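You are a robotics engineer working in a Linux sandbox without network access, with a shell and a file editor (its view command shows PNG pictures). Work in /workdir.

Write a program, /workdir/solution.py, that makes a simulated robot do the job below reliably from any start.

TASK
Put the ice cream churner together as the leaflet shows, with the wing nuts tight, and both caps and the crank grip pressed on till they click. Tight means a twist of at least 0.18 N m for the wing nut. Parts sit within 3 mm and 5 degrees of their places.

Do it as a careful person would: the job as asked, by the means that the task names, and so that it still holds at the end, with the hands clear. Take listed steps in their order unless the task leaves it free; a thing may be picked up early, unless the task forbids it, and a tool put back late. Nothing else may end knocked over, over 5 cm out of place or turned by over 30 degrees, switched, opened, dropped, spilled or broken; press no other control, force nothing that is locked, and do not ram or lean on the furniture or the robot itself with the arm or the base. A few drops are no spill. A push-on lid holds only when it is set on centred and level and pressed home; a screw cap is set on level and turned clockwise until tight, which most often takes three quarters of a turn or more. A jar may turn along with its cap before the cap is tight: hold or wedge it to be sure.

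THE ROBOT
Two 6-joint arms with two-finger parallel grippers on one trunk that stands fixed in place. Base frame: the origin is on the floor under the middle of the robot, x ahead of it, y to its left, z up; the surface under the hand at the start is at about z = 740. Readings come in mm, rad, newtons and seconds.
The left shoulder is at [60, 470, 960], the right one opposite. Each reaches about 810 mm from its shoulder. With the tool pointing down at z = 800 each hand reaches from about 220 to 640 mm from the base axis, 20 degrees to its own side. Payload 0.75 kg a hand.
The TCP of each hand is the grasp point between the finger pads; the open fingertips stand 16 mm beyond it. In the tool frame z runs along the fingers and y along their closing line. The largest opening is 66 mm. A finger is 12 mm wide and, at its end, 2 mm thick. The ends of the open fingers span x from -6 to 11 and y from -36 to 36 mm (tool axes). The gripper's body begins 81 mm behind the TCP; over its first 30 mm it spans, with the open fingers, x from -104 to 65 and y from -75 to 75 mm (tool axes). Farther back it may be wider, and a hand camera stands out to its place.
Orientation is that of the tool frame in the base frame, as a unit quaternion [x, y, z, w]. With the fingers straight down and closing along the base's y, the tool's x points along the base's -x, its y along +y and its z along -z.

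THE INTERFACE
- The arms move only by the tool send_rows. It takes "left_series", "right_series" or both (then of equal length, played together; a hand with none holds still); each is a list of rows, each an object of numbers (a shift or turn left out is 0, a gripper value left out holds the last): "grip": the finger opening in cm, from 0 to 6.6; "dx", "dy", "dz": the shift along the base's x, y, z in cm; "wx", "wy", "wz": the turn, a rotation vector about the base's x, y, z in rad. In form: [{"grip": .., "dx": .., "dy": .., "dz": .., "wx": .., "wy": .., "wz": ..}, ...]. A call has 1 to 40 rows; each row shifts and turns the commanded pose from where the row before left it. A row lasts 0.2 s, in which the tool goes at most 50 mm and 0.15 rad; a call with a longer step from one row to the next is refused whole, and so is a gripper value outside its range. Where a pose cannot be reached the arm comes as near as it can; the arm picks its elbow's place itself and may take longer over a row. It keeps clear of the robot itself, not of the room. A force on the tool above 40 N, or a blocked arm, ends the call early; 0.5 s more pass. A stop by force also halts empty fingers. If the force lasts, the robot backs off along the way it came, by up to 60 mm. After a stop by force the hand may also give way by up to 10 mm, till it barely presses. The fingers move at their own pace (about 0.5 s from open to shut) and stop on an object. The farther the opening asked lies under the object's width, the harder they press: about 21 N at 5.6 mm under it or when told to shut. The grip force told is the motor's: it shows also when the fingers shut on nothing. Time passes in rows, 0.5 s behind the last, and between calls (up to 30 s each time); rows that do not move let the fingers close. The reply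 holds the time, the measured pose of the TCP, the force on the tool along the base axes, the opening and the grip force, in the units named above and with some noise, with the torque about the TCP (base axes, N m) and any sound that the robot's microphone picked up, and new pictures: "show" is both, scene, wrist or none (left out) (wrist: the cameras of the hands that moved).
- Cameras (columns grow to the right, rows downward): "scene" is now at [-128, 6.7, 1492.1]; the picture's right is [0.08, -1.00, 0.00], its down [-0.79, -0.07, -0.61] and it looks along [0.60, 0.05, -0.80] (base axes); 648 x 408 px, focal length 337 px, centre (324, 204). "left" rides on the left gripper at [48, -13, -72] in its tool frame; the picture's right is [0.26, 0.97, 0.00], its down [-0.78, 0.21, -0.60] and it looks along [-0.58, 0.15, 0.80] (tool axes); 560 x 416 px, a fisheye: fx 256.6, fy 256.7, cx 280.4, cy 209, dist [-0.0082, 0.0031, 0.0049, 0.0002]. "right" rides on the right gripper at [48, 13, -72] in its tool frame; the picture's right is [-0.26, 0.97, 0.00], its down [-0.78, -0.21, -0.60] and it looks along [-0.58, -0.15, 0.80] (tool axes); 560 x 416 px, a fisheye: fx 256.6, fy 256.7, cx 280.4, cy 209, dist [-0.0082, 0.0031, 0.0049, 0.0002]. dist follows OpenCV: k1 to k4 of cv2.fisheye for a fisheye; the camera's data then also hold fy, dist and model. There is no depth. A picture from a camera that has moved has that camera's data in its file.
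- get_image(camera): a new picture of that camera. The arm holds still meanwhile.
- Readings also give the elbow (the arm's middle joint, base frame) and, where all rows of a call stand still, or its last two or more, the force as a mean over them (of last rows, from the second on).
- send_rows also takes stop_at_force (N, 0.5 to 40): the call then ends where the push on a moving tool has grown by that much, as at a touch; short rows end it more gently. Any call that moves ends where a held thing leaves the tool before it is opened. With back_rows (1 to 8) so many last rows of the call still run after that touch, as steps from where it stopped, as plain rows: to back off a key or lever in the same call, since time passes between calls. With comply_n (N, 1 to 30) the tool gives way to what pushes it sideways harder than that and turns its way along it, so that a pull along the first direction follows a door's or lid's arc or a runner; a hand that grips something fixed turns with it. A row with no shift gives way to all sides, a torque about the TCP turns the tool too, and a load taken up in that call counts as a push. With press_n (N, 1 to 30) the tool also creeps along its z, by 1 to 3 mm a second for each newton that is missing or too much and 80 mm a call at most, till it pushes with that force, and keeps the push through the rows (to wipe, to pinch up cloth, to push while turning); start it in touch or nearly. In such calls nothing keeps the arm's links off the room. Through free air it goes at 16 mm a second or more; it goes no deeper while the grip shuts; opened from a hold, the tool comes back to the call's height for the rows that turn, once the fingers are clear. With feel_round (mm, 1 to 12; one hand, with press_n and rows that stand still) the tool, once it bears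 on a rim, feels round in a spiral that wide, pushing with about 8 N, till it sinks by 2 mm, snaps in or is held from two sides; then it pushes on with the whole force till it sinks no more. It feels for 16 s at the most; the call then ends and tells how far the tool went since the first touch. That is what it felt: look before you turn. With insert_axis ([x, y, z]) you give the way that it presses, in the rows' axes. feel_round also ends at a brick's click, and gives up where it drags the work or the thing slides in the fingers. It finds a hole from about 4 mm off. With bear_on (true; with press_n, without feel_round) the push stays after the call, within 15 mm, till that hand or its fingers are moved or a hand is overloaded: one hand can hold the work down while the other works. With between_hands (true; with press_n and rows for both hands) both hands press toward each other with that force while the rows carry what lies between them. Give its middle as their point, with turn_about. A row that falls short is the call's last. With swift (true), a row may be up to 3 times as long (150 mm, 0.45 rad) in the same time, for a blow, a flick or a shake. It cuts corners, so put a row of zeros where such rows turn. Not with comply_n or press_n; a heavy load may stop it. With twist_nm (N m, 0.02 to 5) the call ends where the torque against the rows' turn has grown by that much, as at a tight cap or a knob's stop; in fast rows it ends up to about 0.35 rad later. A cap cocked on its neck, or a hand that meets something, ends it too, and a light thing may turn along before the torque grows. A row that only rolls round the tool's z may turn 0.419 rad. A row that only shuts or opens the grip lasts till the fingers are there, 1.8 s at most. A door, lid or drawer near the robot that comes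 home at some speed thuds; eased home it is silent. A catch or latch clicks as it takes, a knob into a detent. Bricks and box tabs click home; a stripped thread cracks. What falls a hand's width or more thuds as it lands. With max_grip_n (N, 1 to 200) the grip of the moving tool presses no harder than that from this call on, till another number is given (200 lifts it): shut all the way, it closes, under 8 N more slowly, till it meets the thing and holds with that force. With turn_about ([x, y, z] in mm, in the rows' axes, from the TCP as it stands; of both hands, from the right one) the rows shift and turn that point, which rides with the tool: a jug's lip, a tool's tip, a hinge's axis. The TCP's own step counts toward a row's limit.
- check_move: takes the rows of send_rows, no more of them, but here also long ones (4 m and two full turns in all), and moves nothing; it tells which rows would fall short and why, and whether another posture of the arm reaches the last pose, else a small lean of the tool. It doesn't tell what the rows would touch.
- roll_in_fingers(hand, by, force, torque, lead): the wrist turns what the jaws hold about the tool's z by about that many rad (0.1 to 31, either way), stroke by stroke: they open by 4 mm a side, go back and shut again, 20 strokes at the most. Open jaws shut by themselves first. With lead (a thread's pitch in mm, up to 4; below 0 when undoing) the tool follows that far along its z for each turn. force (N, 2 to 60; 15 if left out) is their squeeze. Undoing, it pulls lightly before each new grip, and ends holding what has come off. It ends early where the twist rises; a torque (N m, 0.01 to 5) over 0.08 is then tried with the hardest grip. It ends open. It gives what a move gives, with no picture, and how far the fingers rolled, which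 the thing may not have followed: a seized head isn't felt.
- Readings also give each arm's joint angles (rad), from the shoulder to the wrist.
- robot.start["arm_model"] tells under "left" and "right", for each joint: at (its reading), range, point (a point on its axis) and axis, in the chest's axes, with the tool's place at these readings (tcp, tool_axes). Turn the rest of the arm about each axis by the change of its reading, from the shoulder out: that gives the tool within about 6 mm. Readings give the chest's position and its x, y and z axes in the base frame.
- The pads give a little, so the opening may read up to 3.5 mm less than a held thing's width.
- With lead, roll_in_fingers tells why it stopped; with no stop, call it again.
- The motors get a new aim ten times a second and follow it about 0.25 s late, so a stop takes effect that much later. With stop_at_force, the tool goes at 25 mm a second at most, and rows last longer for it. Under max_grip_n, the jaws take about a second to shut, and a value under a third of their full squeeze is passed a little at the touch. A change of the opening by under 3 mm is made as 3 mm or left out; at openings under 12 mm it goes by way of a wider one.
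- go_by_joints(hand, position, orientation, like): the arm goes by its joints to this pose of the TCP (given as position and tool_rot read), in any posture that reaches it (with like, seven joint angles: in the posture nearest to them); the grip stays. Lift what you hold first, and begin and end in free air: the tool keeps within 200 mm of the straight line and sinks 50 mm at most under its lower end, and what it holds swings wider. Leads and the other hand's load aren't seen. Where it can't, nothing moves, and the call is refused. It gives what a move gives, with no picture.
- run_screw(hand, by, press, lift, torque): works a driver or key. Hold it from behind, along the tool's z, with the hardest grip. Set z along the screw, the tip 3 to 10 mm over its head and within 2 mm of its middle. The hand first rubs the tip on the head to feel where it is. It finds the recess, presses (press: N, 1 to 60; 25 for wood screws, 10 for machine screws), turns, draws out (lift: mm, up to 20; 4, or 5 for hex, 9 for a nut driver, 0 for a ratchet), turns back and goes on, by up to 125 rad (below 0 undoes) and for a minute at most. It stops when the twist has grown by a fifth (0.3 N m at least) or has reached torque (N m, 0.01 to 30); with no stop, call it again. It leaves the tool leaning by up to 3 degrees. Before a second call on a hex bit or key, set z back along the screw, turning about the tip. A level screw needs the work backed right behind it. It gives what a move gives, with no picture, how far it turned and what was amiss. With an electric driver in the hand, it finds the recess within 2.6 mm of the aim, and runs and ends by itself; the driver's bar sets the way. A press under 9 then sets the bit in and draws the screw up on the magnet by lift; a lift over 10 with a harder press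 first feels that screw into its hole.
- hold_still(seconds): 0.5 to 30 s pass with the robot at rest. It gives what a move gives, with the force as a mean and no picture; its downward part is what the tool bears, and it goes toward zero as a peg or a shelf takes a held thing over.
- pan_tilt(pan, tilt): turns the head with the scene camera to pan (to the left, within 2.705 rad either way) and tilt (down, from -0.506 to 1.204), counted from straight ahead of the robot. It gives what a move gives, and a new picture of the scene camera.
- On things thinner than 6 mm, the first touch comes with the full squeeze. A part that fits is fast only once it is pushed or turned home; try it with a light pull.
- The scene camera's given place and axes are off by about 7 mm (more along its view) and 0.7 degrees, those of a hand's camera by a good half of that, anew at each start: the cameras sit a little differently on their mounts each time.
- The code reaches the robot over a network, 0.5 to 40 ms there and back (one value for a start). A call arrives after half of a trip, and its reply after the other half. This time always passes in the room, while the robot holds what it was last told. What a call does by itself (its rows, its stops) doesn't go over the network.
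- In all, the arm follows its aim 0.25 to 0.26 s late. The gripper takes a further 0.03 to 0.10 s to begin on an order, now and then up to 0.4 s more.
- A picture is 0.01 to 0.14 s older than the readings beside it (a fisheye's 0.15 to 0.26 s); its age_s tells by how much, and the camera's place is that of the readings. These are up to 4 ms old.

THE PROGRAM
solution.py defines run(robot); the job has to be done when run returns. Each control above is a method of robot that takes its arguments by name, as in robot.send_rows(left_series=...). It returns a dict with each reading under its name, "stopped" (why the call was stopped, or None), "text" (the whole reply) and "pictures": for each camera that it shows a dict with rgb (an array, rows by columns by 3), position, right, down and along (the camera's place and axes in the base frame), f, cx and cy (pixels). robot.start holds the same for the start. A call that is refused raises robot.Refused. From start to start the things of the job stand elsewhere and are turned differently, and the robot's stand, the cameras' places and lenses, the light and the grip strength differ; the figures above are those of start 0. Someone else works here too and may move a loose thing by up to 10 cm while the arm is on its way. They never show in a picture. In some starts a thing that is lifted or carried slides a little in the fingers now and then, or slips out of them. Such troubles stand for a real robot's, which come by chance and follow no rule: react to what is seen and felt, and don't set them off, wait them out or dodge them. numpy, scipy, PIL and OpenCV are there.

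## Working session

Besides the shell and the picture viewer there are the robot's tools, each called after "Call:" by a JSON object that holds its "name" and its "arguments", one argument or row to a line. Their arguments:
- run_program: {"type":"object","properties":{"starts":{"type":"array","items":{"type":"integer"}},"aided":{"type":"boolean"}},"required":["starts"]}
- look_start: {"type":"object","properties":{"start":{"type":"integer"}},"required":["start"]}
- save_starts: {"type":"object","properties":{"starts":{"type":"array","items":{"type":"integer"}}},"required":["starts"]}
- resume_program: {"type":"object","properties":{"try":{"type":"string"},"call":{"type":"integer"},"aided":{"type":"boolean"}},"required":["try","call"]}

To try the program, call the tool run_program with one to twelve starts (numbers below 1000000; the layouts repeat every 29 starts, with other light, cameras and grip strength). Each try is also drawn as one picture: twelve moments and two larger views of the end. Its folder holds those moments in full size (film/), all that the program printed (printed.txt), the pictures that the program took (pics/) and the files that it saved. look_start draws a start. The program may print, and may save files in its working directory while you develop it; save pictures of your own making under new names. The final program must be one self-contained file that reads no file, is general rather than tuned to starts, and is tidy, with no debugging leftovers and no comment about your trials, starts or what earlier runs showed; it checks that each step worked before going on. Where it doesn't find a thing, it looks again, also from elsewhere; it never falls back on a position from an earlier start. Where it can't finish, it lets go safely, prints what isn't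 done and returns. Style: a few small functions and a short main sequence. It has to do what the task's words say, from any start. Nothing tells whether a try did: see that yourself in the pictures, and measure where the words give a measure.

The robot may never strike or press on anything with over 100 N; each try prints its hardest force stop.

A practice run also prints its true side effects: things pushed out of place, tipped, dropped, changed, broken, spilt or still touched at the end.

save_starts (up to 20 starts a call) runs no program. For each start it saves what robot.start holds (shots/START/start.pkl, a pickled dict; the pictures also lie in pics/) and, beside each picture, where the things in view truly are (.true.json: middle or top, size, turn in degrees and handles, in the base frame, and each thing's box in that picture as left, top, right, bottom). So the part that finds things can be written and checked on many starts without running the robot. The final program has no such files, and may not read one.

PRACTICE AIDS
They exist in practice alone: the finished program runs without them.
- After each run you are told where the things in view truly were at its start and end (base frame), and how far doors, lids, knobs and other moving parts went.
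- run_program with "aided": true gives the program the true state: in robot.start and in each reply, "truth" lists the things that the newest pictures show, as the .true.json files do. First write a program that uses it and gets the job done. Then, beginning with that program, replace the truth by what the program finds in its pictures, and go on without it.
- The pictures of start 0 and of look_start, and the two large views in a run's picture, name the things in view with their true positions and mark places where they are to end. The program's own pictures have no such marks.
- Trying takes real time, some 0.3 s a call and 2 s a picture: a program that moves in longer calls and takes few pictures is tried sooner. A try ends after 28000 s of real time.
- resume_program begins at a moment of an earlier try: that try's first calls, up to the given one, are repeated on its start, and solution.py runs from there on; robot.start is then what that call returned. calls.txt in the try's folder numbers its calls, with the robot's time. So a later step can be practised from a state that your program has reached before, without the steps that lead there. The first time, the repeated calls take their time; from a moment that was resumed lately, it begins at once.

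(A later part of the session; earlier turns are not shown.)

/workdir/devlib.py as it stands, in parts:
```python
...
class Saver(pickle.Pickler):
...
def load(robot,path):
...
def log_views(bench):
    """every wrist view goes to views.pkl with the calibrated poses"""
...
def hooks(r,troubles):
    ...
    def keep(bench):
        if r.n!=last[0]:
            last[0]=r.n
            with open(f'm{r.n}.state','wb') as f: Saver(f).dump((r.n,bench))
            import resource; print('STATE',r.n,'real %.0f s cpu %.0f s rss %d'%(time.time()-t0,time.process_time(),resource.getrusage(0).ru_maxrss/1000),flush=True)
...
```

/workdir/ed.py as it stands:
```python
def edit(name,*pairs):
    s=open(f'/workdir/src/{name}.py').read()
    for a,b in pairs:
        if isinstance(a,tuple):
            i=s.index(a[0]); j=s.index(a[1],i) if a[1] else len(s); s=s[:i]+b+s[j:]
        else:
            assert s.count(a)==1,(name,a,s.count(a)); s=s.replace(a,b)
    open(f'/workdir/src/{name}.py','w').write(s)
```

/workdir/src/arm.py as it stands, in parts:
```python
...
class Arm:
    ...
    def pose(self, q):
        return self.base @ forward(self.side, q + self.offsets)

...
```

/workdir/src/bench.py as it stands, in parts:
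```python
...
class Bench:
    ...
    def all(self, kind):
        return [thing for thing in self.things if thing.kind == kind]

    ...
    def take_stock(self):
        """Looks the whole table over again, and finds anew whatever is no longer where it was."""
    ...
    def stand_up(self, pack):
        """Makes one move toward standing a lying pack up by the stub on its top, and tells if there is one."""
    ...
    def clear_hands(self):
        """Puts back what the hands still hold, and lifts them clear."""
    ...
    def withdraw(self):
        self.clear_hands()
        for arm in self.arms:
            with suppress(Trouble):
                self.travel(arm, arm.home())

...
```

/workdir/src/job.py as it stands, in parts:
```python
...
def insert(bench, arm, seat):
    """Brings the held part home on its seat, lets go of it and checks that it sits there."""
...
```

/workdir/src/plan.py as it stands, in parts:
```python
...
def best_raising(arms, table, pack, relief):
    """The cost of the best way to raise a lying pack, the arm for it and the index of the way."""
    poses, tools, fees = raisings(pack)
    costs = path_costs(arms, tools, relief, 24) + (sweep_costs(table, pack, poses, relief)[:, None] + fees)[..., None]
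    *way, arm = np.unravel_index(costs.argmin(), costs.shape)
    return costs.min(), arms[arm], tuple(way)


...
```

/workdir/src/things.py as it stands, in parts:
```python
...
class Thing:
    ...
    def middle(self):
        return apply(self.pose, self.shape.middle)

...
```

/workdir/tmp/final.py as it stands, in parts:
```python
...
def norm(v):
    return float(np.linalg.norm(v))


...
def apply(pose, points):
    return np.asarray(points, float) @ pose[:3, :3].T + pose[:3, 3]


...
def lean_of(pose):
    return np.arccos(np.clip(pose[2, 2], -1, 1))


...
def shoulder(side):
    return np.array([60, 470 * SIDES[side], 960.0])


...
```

```bash
cd /workdir; head -120 runs/049_start10/printed.txt | cut -c1-150
```

```text
STATE 105 real 0 s cpu 1 s rss 93
site [310. -30.] 2.62 ['lid', 'small gear']
carry 105 lid left 28.4 [277.13  25.81 753.  ]
  see 108 lid 0.72 [ 0.17 -0.28 -0.12  0.02  0.01 -0.  ]
  shut 24.8 25.4 [ 0.38 -0.45  0.08] 25.4
  hold 115 0.71 [ 0.25 -0.4   0.06 -0.26  0.15  0.11] 24.8
  hold 117 0.71 [-0.05  0.01 -0.04 -0.01 -0.01  0.02] 24.8
  see 124 lid 0.73 [-0.43 -0.28 -0.6  -0.02 -0.   -0.  ]
STATE 124 real 44 s cpu 9 s rss 215
site [310. -30.] 2.62 ['small gear']
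carry 124 small gear left 28.63 [302.46 -73.41 750.  ]
  see 128 small gear 0.73 [-0.13 -1.32  0.44 -0.02 -0.01  0.06]
  shut 17.5 19 [ 0.5  -0.14  0.83] 26.2
  hold 138 0.7 [ 0.35  0.71  0.37  0.21 -0.14  0.19] 17.5
  hold 140 0.69 [-0.06 -0.05  0.   -0.09  0.24 -0.06] 17.5
  see 147 small gear 0.75 [-0.25  0.26  0.51  0.02 -0.01 -0.06]
STATE 147 real 90 s cpu 15 s rss 219
site [310. -30.] 2.62 []
drag 10 1 0.11
  churner 0.49 [ 0.23  0.33 -0.28 -0.01  0.02  0.27] 1
  shut 7.6 9 [-0.07  0.51  2.22] 25.8
  dragged [ 7.89 -5.79 -2.63 -0.    0.   -0.03]
  churner 0.46 [ 7.61 -4.01 -0.39 -0.03 -0.   -1.71] 2
STATE 162 real 122 s cpu 19 s rss 219
site [327.33 -40.86] 2.56 []
carry 162 pack left 8.51 [689.76 152.56 789.5 ]
  see 167 pack 0.64 [ 0.4  -1.18  0.1  -0.01 -0.01 -0.59]
  shut 22.8 21 [-0.82 -0.42 -1.21] 26.2
  hold 174 0.62 [-17.73 -16.1   11.11 -10.29  -1.95 -20.89] 22.4
  hold 176 0.64 [ 0.76  0.05  0.29 -0.06 -0.51  0.07] 22.4
  see 183 pack 0.6 [ 0.81  0.24 -0.11  0.   -0.02  0.05]
STATE 183 real 171 s cpu 26 s rss 219
carry 183 pack left 0.26 [343.1  232.85 789.38]
  see 187 pack 0.64 [-1.1  -1.18 -0.35 -0.1  -0.04  0.78]
  shut 21.4 21 [-0.36  0.75 -0.4 ] 25.7
  hold 195 0.56 [-1.83 -0.33 -0.11 -0.89  0.49  0.62] 21.4
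  hold 197 0.56 [ 0.45 -0.06  0.25 -0.09 -0.28 -0.04] 21.4
  hold 199 0.62 [ 0.56 -0.13  0.4  -0.1  -0.25  0.02] 21.4
  churner 0.58 [ 0.73 -1.1  -0.09  0.    0.   -4.14] 1
  see 199 tub 0.57 [-0.    0.04 -0.01 -0.02  0.01 -0.04]
  hold 205 0.66 [ 0.07 -0.05  0.   -0.05 -0.1  -0.06] 21.4
  over 82 [ 0.81  0.18 81.89  0.14 -0.22 -0.29]
  sink 69.0 [-0.27 -0.78 70.27  0.02  0.03 -0.11] [1.0, -2.0, -1.5]
  sink 61.0 [-1.43 -0.65 59.07  0.16  0.22 -0.21] [2.0, -4.2, -2.5]
  sink 48.0 [-1.17 -0.76 49.01 -0.16 -0.09 -0.07] [-2.3, 4.4, -3.0]
  sink 29.5 [-1.46  0.58 31.73  0.    0.09 -0.07] [-4.5, 6.3, -2.4]
  sink 10.0 [-0.65 -0.28 11.32 -0.08 -0.1  -0.21] [1.1, 0.0, -0.7]
  sink 1.0 [-0.19  0.28  2.14  0.21 -0.05 -0.22] [-2.8, 4.7, -2.4]
  sink -0.5 [-0.4  -0.18  0.12  0.01 -0.06 -0.23] [-0.5, 2.9, -1.5]
  hold 213 0.69 [ 0.38  0.08 -0.07 -0.   -0.01  0.36] 21.4
  home [-0.18  0.72 -0.01  0.17  0.02  0.14]
  churner 0.48 [-0.34 -0.18  0.03 -0.    0.   -0.2 ] 1
  see 217 pack 0.71 [ 0.8   0.83 -0.21  0.02  0.01  0.14]
STATE 217 real 236 s cpu 30 s rss 219
carry 217 pack left inf [574.46 149.21 755.75]
raising 1.04 (np.int64(6), np.int64(7)) left
  see 220 pack 0.58 [-3.5   0.87 -1.03 -0.4  -3.18 -0.22]
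  stub 229 8.9 [ 1.99 -0.01 -1.66] 25.9
Trying again: stopped in row 6 (left hand): the held thing left the tool; the commanded pose is now the measured one. @ 230
  churner 0.51 [ 0.68  0.36 -0.22  0.01  0.02  0.05] 1
stock [('large gear', 0.56), ('lid', 0.64), ('bridge', 0.77), ('can', 0.49), ('dasher', 0.57), ('small gear', 0.64), ('rest', 0.71), ('grip', 0.72), (
  found pack 0.62 [574.1  130.55 755.98] 1.57
STATE 271 real 377 s cpu 53 s rss 346
carry 271 pack left inf [697.83 263.13 755.75]
raising inf (np.int64(0), np.int64(0)) left
shove 4.35 (np.int64(7), np.int64(92)) left
  see 274 pack 0.63 [ 0.62 -0.3  -0.46 -0.47  0.94 -0.17]
  shoved [-2.59  0.94 -1.1   0.12  0.55 -0.21] [-7.3, 1.1, 2.2]
  see 282 pack 0.22 [ 1.88  3.08  0.27 -3.2  -6.07  6.48]
  see 282 pack 0.55 [-17.41   1.92  -0.58  -0.23  -0.43  28.52]
STATE 282 real 408 s cpu 56 s rss 346
carry 282 pack left inf [743.47 260.35 754.77]
raising inf (np.int64(0), np.int64(0)) left
shove inf (np.int64(0), np.int64(0)) left
Trying again: there is no way to take the pack. @ 282
  churner 0.53 [ 0.1  -0.03 -0.    0.01  0.01  0.01] 1
stock [('large gear', 0.59), ('lid', 0.71), ('bridge', 0.75), ('can', 0.45), ('dasher', 0.54), ('small gear', 0.67), ('rest', 0.69), ('grip', 0.64), (
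STATE 319 real 508 s cpu 68 s rss 346
carry 319 pack left inf [742.46 261.17 754.77]
raising inf (np.int64(0), np.int64(0)) left
shove inf (np.int64(0), np.int64(0)) left
Trying again: there is no way to take the pack. @ 319
  churner 0.53 [-0.16  0.6   0.34  0.03 -0.01 -0.03] 1
stock [('large gear', 0.63), ('lid', 0.64), ('bridge', 0.76), ('can', 0.46), ('dasher', 0.54), ('small gear', 0.67), ('rest', 0.71), ('grip', 0.63), (
STATE 356 real 603 s cpu 78 s rss 346
carry 356 pack left inf [742.59 262.06 754.77]
raising inf (np.int64(0), np.int64(0)) left
shove inf (np.int64(0), np.int64(0)) left
Trying again: there is no way to take the pack. @ 356
  churner 0.53 [ 0.17 -0.64 -0.17  0.02  0.   -0.01] 1
stock [('large gear', 0.56), ('lid', 0.62), ('bridge', 0.71), ('can', 0.49), ('dasher', 0.59), ('small gear', 0.63), ('rest', 0.71), ('grip', 0.67), (
STATE 393 real 705 s cpu 90 s rss 346
carry 393 pack left inf [742.45 261.67 754.76]
raising inf (np.int64(0), np.int64(0)) left
shove inf (np.int64(0), np.int64(0)) left
Trying again: there is no way to take the pack. @ 393
  churner 0.53 [-0.16  0.02 -0.13  0.02  0.01  0.05] 1
stock [('large gear', 0.56), ('lid', 0.65), ('bridge', 0.69), ('can', 0.47), ('dasher', 0.55), ('small gear', 0.66), ('rest', 0.71), ('grip', 0.68), (
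STATE 430 real 800 s cpu 102 s rss 346
carry 430 pack left inf [741.97 262.21 754.76]
raising inf (np.int64(0), np.int64(0)) left
shove inf (np.int64(0), np.int64(0)) left
Trying again: there is no way to take the pack. @ 430
  churner 0.52 [-0.08  0.43  0.25  0.03  0.   -0.03] 1
stock [('large gear', 0.61), ('lid', 0.64), ('bridge', 0.74), ('can', 0.44), ('dasher', 0.51), ('small gear', 0.67), ('rest', 0.73), ('grip', 0.61), (
STATE 467 real 904 s cpu 111 s rss 346
carry 467 pack left inf [743.3  261.65 754.76]
raising inf (np.int64(0), np.int64(0)) left
shove inf (np.int64(0), np.int64(0)) left
Trying again: there is no way to take the pack. @ 467
  churner 0.52 [-0.17 -0.28 -0.07  0.02  0.02 -0.06] 1
stock [('large gear', 0.59), ('lid', 0.67), ('bridge', 0.74), ('can', 0.49), ('dasher', 0.57), ('small gear', 0.65), ('rest', 0.69), ('grip', 0.67), (
STATE 504 real 1009 s cpu 122 s rss 346
carry 504 pack left inf [742.39 261.27 754.76]
raising inf (np.int64(0), np.int64(0)) left
shove inf (np.int64(0), np.int64(0)) left
Trying again: there is no way to take the pack. @ 504
  churner 0.52 [ 0.25 -0.13 -0.15  0.01  0.02 -0.01] 1
stock [('large gear', 0.61), ('lid', 0.64), ('bridge', 0.73), ('can', 0.52), ('dasher', 0.55), ('small gear', 0.63), ('rest', 0.68), ('grip', 0.7), ('
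STATE 541 real 1117 s cpu 134 s rss 346
```

View /workdir/runs/049_start10/film.png

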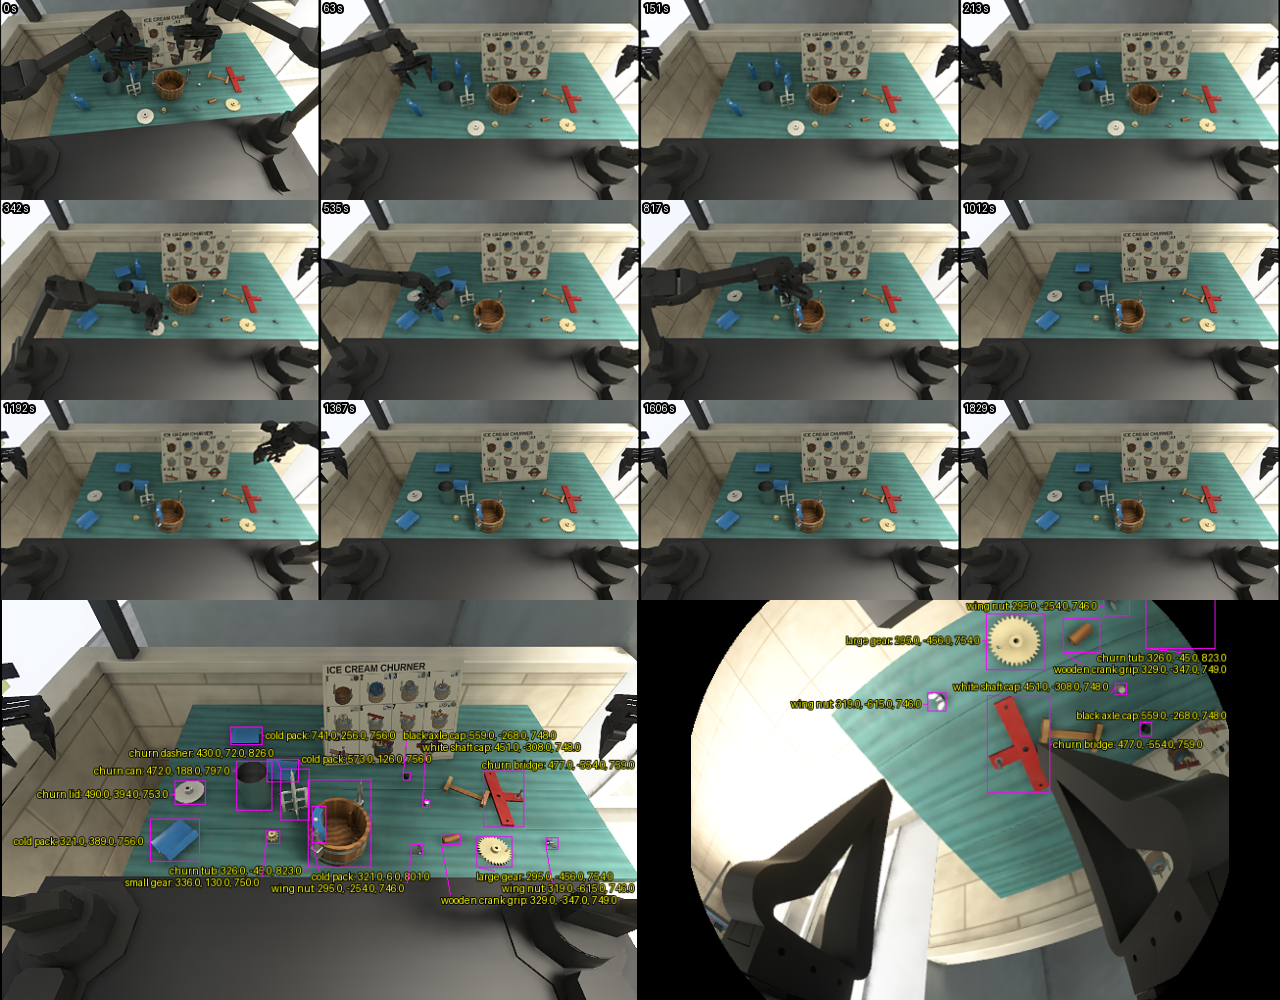

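```bash
cd /workdir; python3 - <<'EOF'
from ed import edit
edit('bench',("4 * along - 1.5 * Z","4 * along - Z"),("-3 * along - 1.5 * Z","-4 * along - Z"))
edit('plan',("return poses, poses[:, None] @ np.array(holds), 2 * abs(styles[:, 0]) + 0.7 * (styles[:, 1] > 1.2)",
"return poses, poses[:, None] @ np.array(holds), abs(styles) @ (2, 0.6, -1.5, 0) + 1"),
('''        far = min(norm(apply(pose, Z * 200)[:2] - shoulder(arm.side)[:2]) for arm in arms)
        return min(best_raising(arms, table, Thing("pack", pose), relief)[0], 10 + far / 30)
''','''        far = min(norm(apply(pose, Z * 130)[:2] - shoulder(arm.side)[:2]) for arm in arms)
        return min(best_raising(arms, table, Thing("pack", pose), relief)[0], 6) + max(far - 480, 0) / 20
'''))
EOF
cat > solution.py <<'EOF'
import sys; sys.path.insert(0,'/workdir')
from devlib import *
import job
from job import *
def run(robot):
    r,bench=load(robot,'049_start10/m271'); log_views(bench); hooks(r,10)
    for i in range(9):
        lying=sorted([p for p in bench.all('pack') if lean_of(p.pose)>0.7],key=lambda p:p.middle[0])
        if not lying: break
        p=lying[0]
        try:
            ok=bench.stand_up(p); print('stand up',r.n,p.middle,p.pose[:3,2],p.pose[2,0],ok,flush=True)
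            if not ok: break
        except Trouble as t:
            print('TROUBLE',t,r.n,flush=True); bench.clear_hands()
            if isinstance(t,Lost): bench.take_stock()
        job.keep(bench)
    bench.withdraw()
EOF
```

```text
(no output)
```

Call:
{"name": "resume_program", "arguments": {
  "try": "049_start10",
  "call": 271
}}

```text
start 10: the program ran to its end; ended at 972 s after 94 calls; force stops 0; side effects: none; picture: runs/050_start10/film.png
truly, at the start (base frame, mm): churn tub middle [437.0, -128.0, 823.0], turned -90.0 degrees; cold pack middle [372.0, 352.0, 789.0], turned 145.0 degrees; cold pack middle [689.0, 146.0, 789.0], turned 104.0 degrees; cold pack middle [667.0, 314.0, 789.0], turned 119.0 degrees; cold pack middle [564.0, 79.0, 789.0], turned 80.0 degrees; churn can middle [472.0, 188.0, 797.0], turned 167.0 degrees; churn dasher middle [430.0, 72.0, 826.0], turned 104.0 degrees; churn lid middle [275.0, 22.0, 753.0], turned 3.0 degrees; churn bridge middle [477.0, -554.0, 759.0], turned -3.0 degrees; small gear middle [300.0, -77.0, 750.0], turned 30.0 degrees; large gear middle [295.0, -456.0, 754.0], turned -97.0 degrees; wing nut middle [319.0, -615.0, 746.0], turned 6.0 degrees; wing nut middle [295.0, -254.0, 746.0], turned 126.0 degrees; white shaft cap middle [451.0, -308.0, 748.0], turned 83.0 degrees; black axle cap middle [559.0, -268.0, 748.0], turned -156.0 degrees; wooden crank grip middle [329.0, -347.0, 749.0], turned 106.0 degrees
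truly, at the end (base frame, mm): churn tub middle [326.0, -45.0, 823.0], turned -38.0 degrees; cold pack middle [365.0, 357.0, 789.0], turned 137.0 degrees; cold pack middle [321.0, 6.0, 801.0], turned 96.0 degrees; cold pack middle [702.0, 257.0, 756.0], turned 164.0 degrees; cold pack middle [556.0, 306.0, 789.0], turned 61.0 degrees; churn can middle [472.0, 188.0, 797.0], turned 167.0 degrees; churn dasher middle [430.0, 72.0, 826.0], turned 104.0 degrees; churn lid middle [490.0, 394.0, 753.0], turned 28.0 degrees; churn bridge middle [477.0, -554.0, 759.0], turned -3.0 degrees; small gear middle [336.0, 130.0, 750.0], turned 116.0 degrees; large gear middle [295.0, -456.0, 754.0], turned -97.0 degrees; wing nut middle [319.0, -615.0, 746.0], turned 6.0 degrees; wing nut middle [295.0, -254.0, 746.0], turned 126.0 degrees; white shaft cap middle [451.0, -308.0, 748.0], turned 83.0 degrees; black axle cap middle [559.0, -268.0, 748.0], turned -156.0 degrees; wooden crank grip middle [329.0, -347.0, 749.0], turned 106.0 degrees
raising 2.01 (np.int64(0), np.int64(53)) left
  see 274 pack 0.64 [-0.9   0.98 -1.2   0.06  0.01 -0.11]
  stub 281 8.6 [ 0.8  -1.29 -4.44] 25.9
  raised 282 8.6 [-2.14 -0.63  4.5  -0.9   0.53 -0.13]
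  see 289 pack 0.16 [ 4.71 -6.12  0.   -0.01 -0.    1.76]
  see 289 pack 0.75 [ 21.49 -19.27  -0.7   -0.01  -0.    -4.01]
stand up 289 [364.88 360.26 788.79] [-0.  0.  1.] -0.00015680008966961328 True
STATE 289 real 33 s cpu 2 s rss 158
raising 2.74 (np.int64(9), np.int64(0)) left
  see 292 pack 0.59 [-1.06  0.11 -1.09 -0.07 -0.92 -0.37]
  stub 301 8.9 [ 0.95 -0.22 -2.55] 26.3
TROUBLE stopped in row 17 (left hand): the held thing left the tool; the commanded pose is now the measured one 302
  churner 0.52 [-0.06  0.08 -0.07  0.01  0.01 -0.04] 1
stock [('large gear', 0.59), ('lid', 0.69), ('bridge', 0.78), ('can', 0.47), ('dasher', 0.55), ('small gear', 0.64), ('rest', 0.7), ('grip', 0.63), ('white cap', 0.55), ('black cap', 0.65), ('nut', 0.64), ('nut', 0.52), ('pack', 0.52), ('pack', 0.56), ('pack', 0.14)]
  found pack 0.6 [602.1  292.61 755.23] 1.58
STATE 343 real 173 s cpu 26 s rss 345
raising 1.47 (np.int64(4), np.int64(16)) left
  see 346 pack 0.73 [ 0.5  -0.23 -1.19  0.16  0.25  0.35]
  stub 355 8.9 [ 1.48  0.88 -1.71] 26.0
  raised 356 8.9 [-0.27 -1.    3.87 -0.33  0.18  0.33]
  see 363 pack 0.5 [ -4.74 -11.86  -0.35  -0.02   0.06   0.03]
stand up 363 [557.01 312.61 789.1 ] [0. 0. 1.] -0.0008249739587701715 True
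STATE 363 real 217 s cpu 27 s rss 345
raising inf (np.int64(0), np.int64(0)) left
shove inf (np.int64(0), np.int64(0)) left
stand up 363 [701.02 263.2  755.76] [ 0.46 -0.89  0.  ] 0.999983081407417 False
```

```bash
cd /workdir; cat build.py; python3 build.py solution.py; wc solution.py; cp -r src tmp/src_050; sed -n 1,30p solution.py
```

```text
"""build.py [OUT]: joins src/ into one file without the dev lines"""
import re,sys,ast
ORDER='geom shapes view fit kine hand parts arm things tune plan bench job'.split()
HEAD='''"""Puts the ice cream churner together as its leaflet shows.

The hands' cameras find the parts by fitting their shapes to the pictures, which also calibrates the arms.
The tub is slid to where both arms reach it, and the parts are fitted in the leaflet's order, each one checked.
Lengths are in mm, angles in rad, and poses are 4 by 4 matrices in the base frame.
"""
'''
out=[]
for name in ORDER:
    lines=[l for l in open(f'src/{name}.py').read().split('\n') if not re.match(r'from \w+ import \*',l) and not l.endswith('# DEV') and not re.match(r'\s*trace\(',l)]
    out.append('\n'.join(lines).strip('\n'))
text=HEAD+re.sub(r'\n{4,}','\n\n\n','\n\n\n'.join(out))+'\n'
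tree=ast.parse(text); names=[]
for n in tree.body:
    if isinstance(n,(ast.FunctionDef,ast.ClassDef)): names.append(n.name)
    elif isinstance(n,ast.Assign): names+=[x.id for t in n.targets for x in ast.walk(t) if isinstance(x,ast.Name)]
print('twice:',{n for n in names if names.count(n)>1},'unused:',[n for n in names if len(re.findall(r'\b'+n+r'\b',text))<2 and n!='run'])
print('long:',[i+1 for i,l in enumerate(text.split('\n')) if len(l)>120],'dev:',re.findall(r'robot\.n\b|DEG|DEV',text),text.count('\n'),'lines')
open(sys.argv[1] if len(sys.argv)>1 else 'tmp/final.py','w').write(text)
twice: set() unused: []
long: [] dev: [] 2097 lines
  2097  12895 103681 solution.py
"""Puts the ice cream churner together as its leaflet shows.

The hands' cameras find the parts by fitting their shapes to the pictures, which also calibrates the arms.
The tub is slid to where both arms reach it, and the parts are fitted in the leaflet's order, each one checked.
Lengths are in mm, angles in rad, and poses are 4 by 4 matrices in the base frame.
"""
from collections import namedtuple
from contextlib import suppress
from functools import cache, cached_property
from itertools import product

import cv2
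import numpy as np
from numpy.linalg import inv
from scipy.spatial import ConvexHull
from scipy.spatial.transform import Rotation

X, Y, Z = np.eye(3)
TABLE = 740.0


# ---------------------------------------------------------------- geometry

def unit(v):
    return v / np.maximum(np.linalg.norm(v, axis=-1, keepdims=True), 1e-9)


def norm(v):
    return float(np.linalg.norm(v))
```

Call:
{"name": "run_program", "arguments": {
  "starts": [44,45]
}}

```text
start 44: the program ran to its end; ended at 2357 s after 1048 calls; force stops 0; side effects: none; picture: runs/051_start44/film.png
truly, at the start (base frame, mm): churn tub middle [591.0, 63.0, 823.0], turned -6.0 degrees; cold pack middle [560.0, 501.0, 789.0], turned 97.0 degrees; cold pack middle [542.0, 307.0, 789.0], turned 86.0 degrees; cold pack middle [700.0, 499.0, 789.0], turned -135.0 degrees; cold pack middle [384.0, 274.0, 789.0], turned 69.0 degrees; churn can middle [444.0, 445.0, 797.0], turned 16.0 degrees; churn dasher middle [649.0, 238.0, 826.0], turned 92.0 degrees; churn lid middle [363.0, 27.0, 753.0], turned 47.0 degrees; churn bridge middle [726.0, -216.0, 771.0], turned -74.0 degrees; small gear middle [327.0, -108.0, 750.0], turned 152.0 degrees; large gear middle [531.0, -121.0, 754.0], turned -170.0 degrees; wing nut middle [439.0, -223.0, 746.0], turned 88.0 degrees; wing nut middle [317.0, -388.0, 746.0], turned 113.0 degrees; white shaft cap middle [333.0, -304.0, 748.0], turned 141.0 degrees; black axle cap middle [481.0, -316.0, 748.0], turned 56.0 degrees; wooden crank grip middle [390.0, -288.0, 749.0], turned -151.0 degrees
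truly, at the end (base frame, mm): churn tub middle [355.0, -67.0, 823.0], turned -32.0 degrees; cold pack middle [304.0, -77.0, 801.0], turned -167.0 degrees; cold pack middle [404.0, -53.0, 801.0], turned 16.0 degrees; cold pack middle [365.0, -118.0, 801.0], turned -77.0 degrees; cold pack middle [343.0, -16.0, 801.0], turned 102.0 degrees; churn can middle [354.0, -66.0, 809.0], turned 67.0 degrees; churn dasher middle [356.0, -67.0, 842.0], turned 58.0 degrees; churn lid middle [355.0, -66.0, 873.0], turned 112.0 degrees; churn bridge middle [341.0, -89.0, 908.0], turned -32.0 degrees; small gear middle [355.0, -67.0, 907.0], turned -35.0 degrees; large gear middle [325.0, -113.0, 912.0], turned -31.0 degrees; wing nut middle [431.0, -115.0, 907.0], turned -27.0 degrees; wing nut middle [278.0, -19.0, 907.0], turned 4.0 degrees; white shaft cap middle [356.0, -67.0, 927.0], turned -61.0 degrees; black axle cap middle [325.0, -114.0, 926.0], turned 121.0 degrees; wooden crank grip middle [350.0, -128.0, 928.0], turned 162.0 degrees
Trying again: the pack does not go home.
Trying again: the bridge sits askew in the fingers.
The churner is put together.

start 45: the program ran to its end; ended at 2260 s after 967 calls; force stops 0; side effects: none; picture: runs/051_start45/film.png
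truly, at the start (base frame, mm): churn tub middle [296.0, -3.0, 823.0], turned 127.0 degrees; cold pack middle [569.0, 367.0, 789.0], turned -6.0 degrees; cold pack middle [497.0, 37.0, 789.0], turned 173.0 degrees; cold pack middle [605.0, 157.0, 789.0], turned 65.0 degrees; cold pack middle [564.0, 279.0, 789.0], turned -97.0 degrees; churn can middle [405.0, 395.0, 797.0], turned -62.0 degrees; churn dasher middle [363.0, 236.0, 826.0], turned 54.0 degrees; churn lid middle [230.0, 264.0, 753.0], turned 178.0 degrees; churn bridge middle [530.0, -334.0, 774.0], turned -108.0 degrees; small gear middle [565.0, -75.0, 750.0], turned -3.0 degrees; large gear middle [331.0, -250.0, 754.0], turned -8.0 degrees; wing nut middle [516.0, -147.0, 746.0], turned -106.0 degrees; wing nut middle [211.0, -273.0, 746.0], turned 17.0 degrees; white shaft cap middle [444.0, 18.0, 748.0], turned 99.0 degrees; black axle cap middle [413.0, -421.0, 748.0], turned -110.0 degrees; wooden crank grip middle [217.0, -384.0, 749.0], turned 63.0 degrees
truly, at the end (base frame, mm): churn tub middle [283.0, -24.0, 823.0], turned 150.0 degrees; cold pack middle [269.0, 27.0, 801.0], turned 105.0 degrees; cold pack middle [333.0, -8.0, 801.0], turned 17.0 degrees; cold pack middle [234.0, -38.0, 801.0], turned -163.0 degrees; churn can middle [284.0, -24.0, 809.0], turned 63.0 degrees; churn lid middle [283.0, -25.0, 875.0], turned -78.0 degrees; churn bridge middle [270.0, -47.0, 908.0], turned -30.0 degrees; small gear middle [284.0, -25.0, 907.0], turned 60.0 degrees; large gear middle [255.0, -73.0, 912.0], turned -32.0 degrees; wing nut middle [361.0, -68.0, 907.0], turned 179.0 degrees; wing nut middle [205.0, 20.0, 907.0], turned -163.0 degrees; white shaft cap middle [284.0, -25.0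, 927.0], turned 85.0 degrees; black axle cap middle [256.0, -73.0, 926.0], turned 105.0 degrees; wooden crank grip middle [280.0, -88.0, 928.0], turned -76.0 degrees
Trying again: the bridge does not go home.
Trying again: the hand is held up.
Trying again: the hand is held up.
The churner is put together.
```

View /workdir/runs/051_start44/film.png

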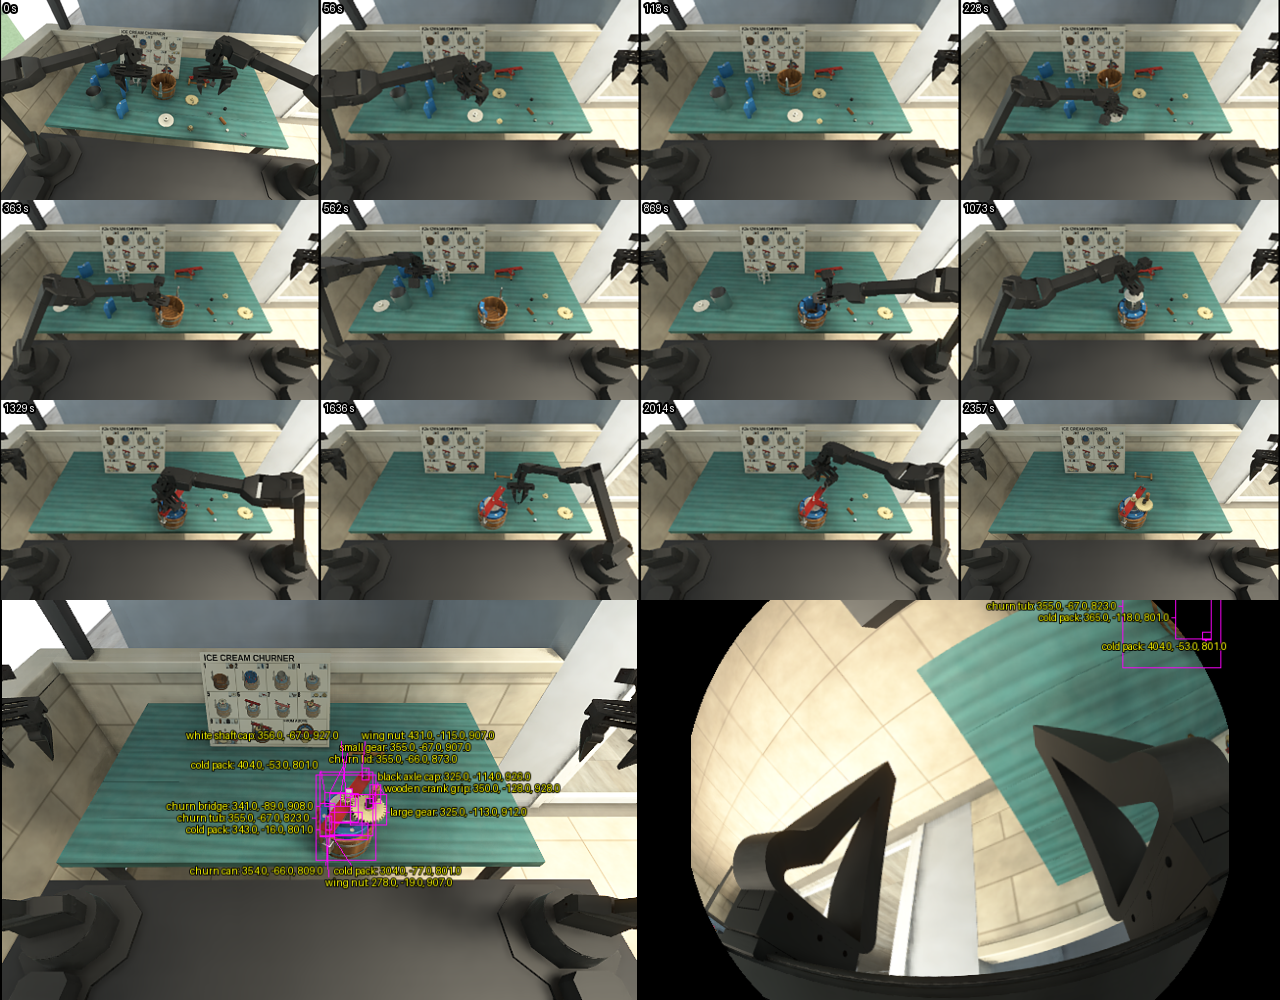

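View /workdir/runs/051_start45/film.png

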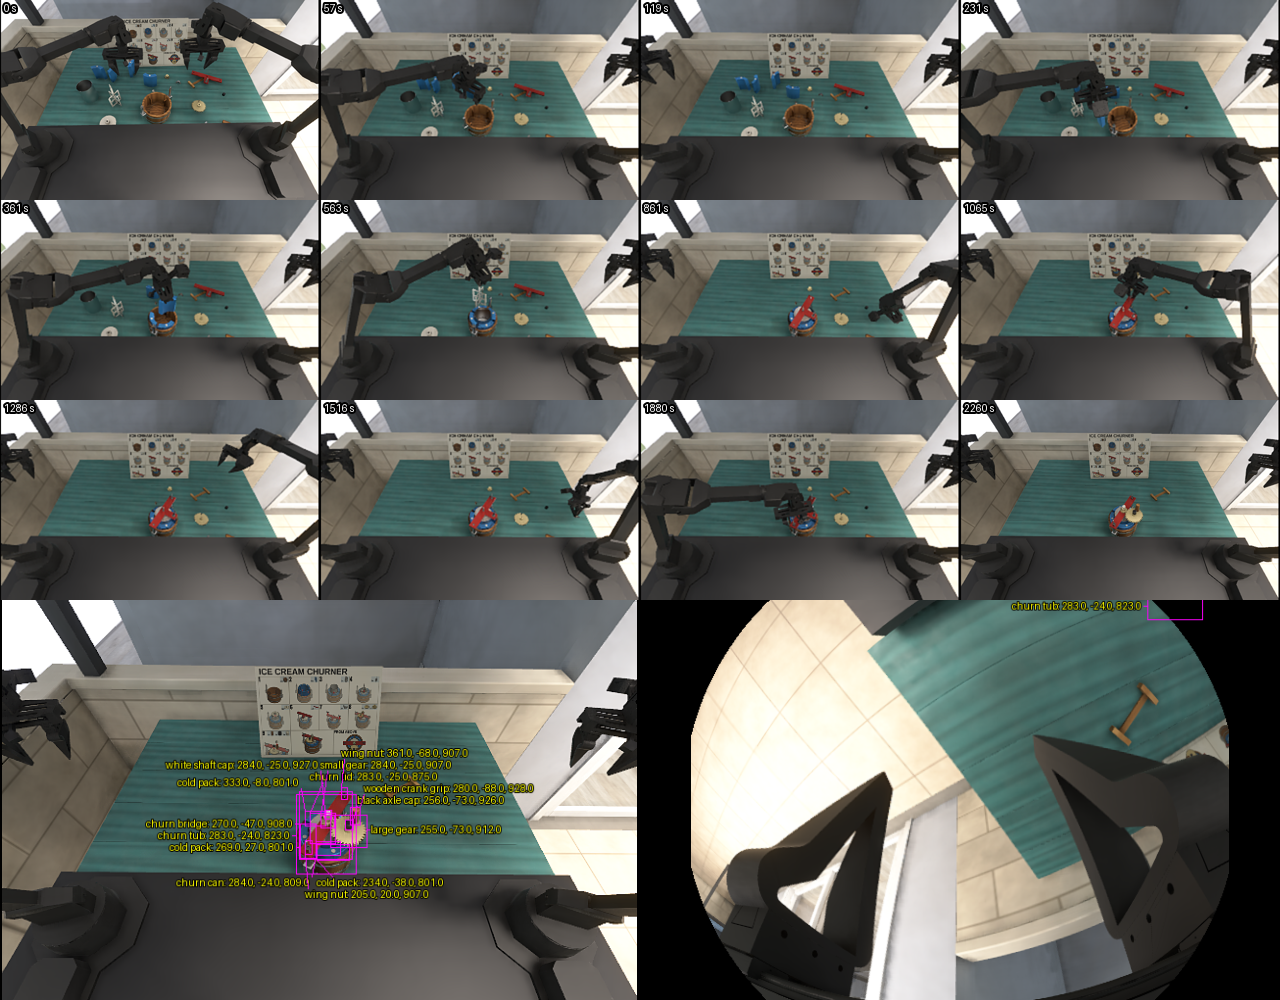

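```bash
cd /workdir; cp solution.py tmp/final_051.py; ls runs/051_start45 runs/051_start45/film; ls runs/051_start45/pics | wc -l; cat runs/051_start45/printed.txt; tail -3 runs/051_start45/calls.txt
```

```text
runs/051_start45:
calls.txt
film
film.png
pics
printed.txt
solution.py

runs/051_start45/film:
00_0s.png
01_57s.png
02_119s.png
03_231s.png
04_361s.png
05_563s.png
06_861s.png
07_1065s.png
08_1286s.png
09_1516s.png
10_1880s.png
11_2260s.png
454
Trying again: the bridge does not go home.
Trying again: the hand is held up.
Trying again: the hand is held up.
The churner is put together.
965 2249.8 s send_rows
966 2258.4 s send_rows
967 2259.8 s send_rows
```

```bash
cd /workdir
grep -v send_rows runs/051_start45/calls.txt; grep -v send_rows runs/051_start44/calls.txt; ls runs/051_start45/pics | grep png | sort -n | tr '\n' ' '; cat mont.py
```

```text
1 0.8 s go_by_joints
2 1.5 s go_by_joints
5 13.8 s pan_tilt
527 1192.0 s go_by_joints
540 1219.2 s pan_tilt
589 1365.3 s pan_tilt
807 1927.3 s go_by_joints
1 0.8 s go_by_joints
2 1.5 s go_by_joints
5 13.6 s pan_tilt
712 1614.4 s go_by_joints
880 2019.6 s go_by_joints
000_left.png 000_right.png 000_scene.png 007_scene.png 009_left.png 012_left.png 015_left.png 017_left.png 020_left.png 023_left.png 026_left.png 028_left.png 033_right.png 035_right.png 039_right.png 041_right.png 044_right.png 047_right.png 050_right.png 052_right.png 059_right.png 070_right.png 077_left.png 086_left.png 090_left.png 092_left.png 095_left.png 098_left.png 107_left.png 111_left.png 115_left.png 124_left.png 127_left.png 132_left.png 138_left.png 146_left.png 151_left.png 154_left.png 165_left.png 167_left.png 170_left.png 172_left.png 176_left.png 185_left.png 189_left.png 192_left.png 200_left.png 204_left.png 206_left.png 212_left.png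 221_left.png 225_left.png 228_left.png 239_left.png 242_left.png 245_left.png 250_left.png 253_left.png 261_left.png 265_left.png 268_left.png 276_left.png 279_left.png 281_left.png 283_left.png 286_left.png 290_left.png 300_left.png 304_left.png 307_left.png 318_left.png 320_left.png 322_left.png 324_left.png 330_left.png 337_left.png 341_left.png 345_right.png 353_right.png 355_right.png 357_right.png 359_right.png 364_right.png 371_right.png 375_right.png 378_right.png 389_right.png 398_right.png 400_right.png 402_right.png 404_right.png 409_right.png 415_right.png 419_right.png 422_right.png 431_right.png 434_right.png 441_right.png 444_right.png 452_right.png 455_right.png 458_right.png 460_right.png 464_right.png 467_right.png 471_right.png 474_right.png 476_right.png 481_right.png 490_right.png 499_right.png 508_right.png 516_right.png 524_right.png 533_right.png 541_right.png 550_right.png 558_right.png 566_right.png 578_right.png 582_right.png 593_scene.png 595_left.png 597_left.png 599_left.png 601_left.png 603_left.png 605_left.png 607_left.png 609_left.png 612_right.png 614_right.png 617_right.png 619_right.png 621_right.png 623_right.png 625_right.png 627_right.png 631_right.png 644_scene.png 646_left.png 648_left.png 650_left.png 652_left.png 654_left.png 656_left.png 658_left.png 660_left.png 663_right.png 665_right.png 667_right.png 669_right.png 672_right.png 674_right.png 676_right.png 678_right.png 682_right.png 692_right.png 695_right.png 702_right.png 705_right.png 713_right.png 716_right.png 724_right.png 727_right.png 735_right.png 738_right.png 740_right.png 742_right.png 744_right.png 747_right.png 751_right.png 754_left.png 756_left.png 758_left.png 763_left.png 771_left.png 780_left.png 788_left.png 796_left.png 804_left.png 813_left.png 821_left.png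 829_left.png 837_left.png 846_left.png 855_left.png 866_left.png 871_right.png 879_right.png 881_right.png 883_right.png 885_right.png 888_right.png 890_right.png 895_right.png 899_right.png 902_right.png 911_right.png 913_right.png 915_right.png 917_right.png 921_right.png 925_right.png 929_right.png 932_right.png 943_right.png 945_right.png 948_right.png 950_right.png 955_right.png 959_right.png 966_right.png 969_right.png 978_right.png 981_right.png 983_right.png 985_right.png 991_right.png 999_right.png 1005_left.png 1012_left.png 1014_left.png 1016_left.png 1018_left.png 1021_left.png 1029_left.png import sys,cv2,numpy as np
# usage: mont.py out cols scale files...
out,cols,sc=sys.argv[1],int(sys.argv[2]),float(sys.argv[3])
ims=[cv2.imread(f) for f in sys.argv[4:]]
h=max(i.shape[0] for i in ims);w=max(i.shape[1] for i in ims)
rows=(len(ims)+cols-1)//cols
M=np.zeros((rows*h,cols*w,3),np.uint8)
for k,i in enumerate(ims):
    r,c=divmod(k,cols);M[r*h:r*h+i.shape[0],c*w:c*w+i.shape[1]]=i
    cv2.putText(M,sys.argv[4+k][-22:-4],(c*w+4,r*h+14),0,0.45,(0,255,255),1)
cv2.imwrite(out,cv2.resize(M,None,fx=sc,fy=sc,interpolation=cv2.INTER_CUBIC if sc>1 else cv2.INTER_AREA))
```

```bash
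cd /workdir; P=runs/051_start45/pics; python3 mont.py tmp/a.png 3 0.95 $P/566_right.png $P/578_right.png $P/582_right.png $P/631_right.png $P/682_right.png $P/692_right.png $P/409_right.png $P/359_right.png $P/375_right.png; sed -n '530,541p;578,590p' runs/051_start45/calls.txt | tr '\n' ';'
```

```text
530 1199.8 s send_rows;531 1202.1 s send_rows;532 1204.3 s send_rows;533 1205.8 s send_rows;534 1207.9 s send_rows;535 1209.0 s send_rows;536 1210.6 s send_rows;537 1211.8 s send_rows;538 1213.2 s send_rows;539 1218.2 s send_rows;540 1219.2 s pan_tilt;541 1221.2 s send_rows;578 1341.8 s send_rows;579 1344.2 s send_rows;580 1345.7 s send_rows;581 1347.8 s send_rows;582 1350.0 s send_rows;583 1352.1 s send_rows;584 1353.3 s send_rows;585 1354.9 s send_rows;586 1356.0 s send_rows;587 1357.4 s send_rows;588 1364.2 s send_rows;589 1365.3 s pan_tilt;590 1367.7 s send_rows;
```

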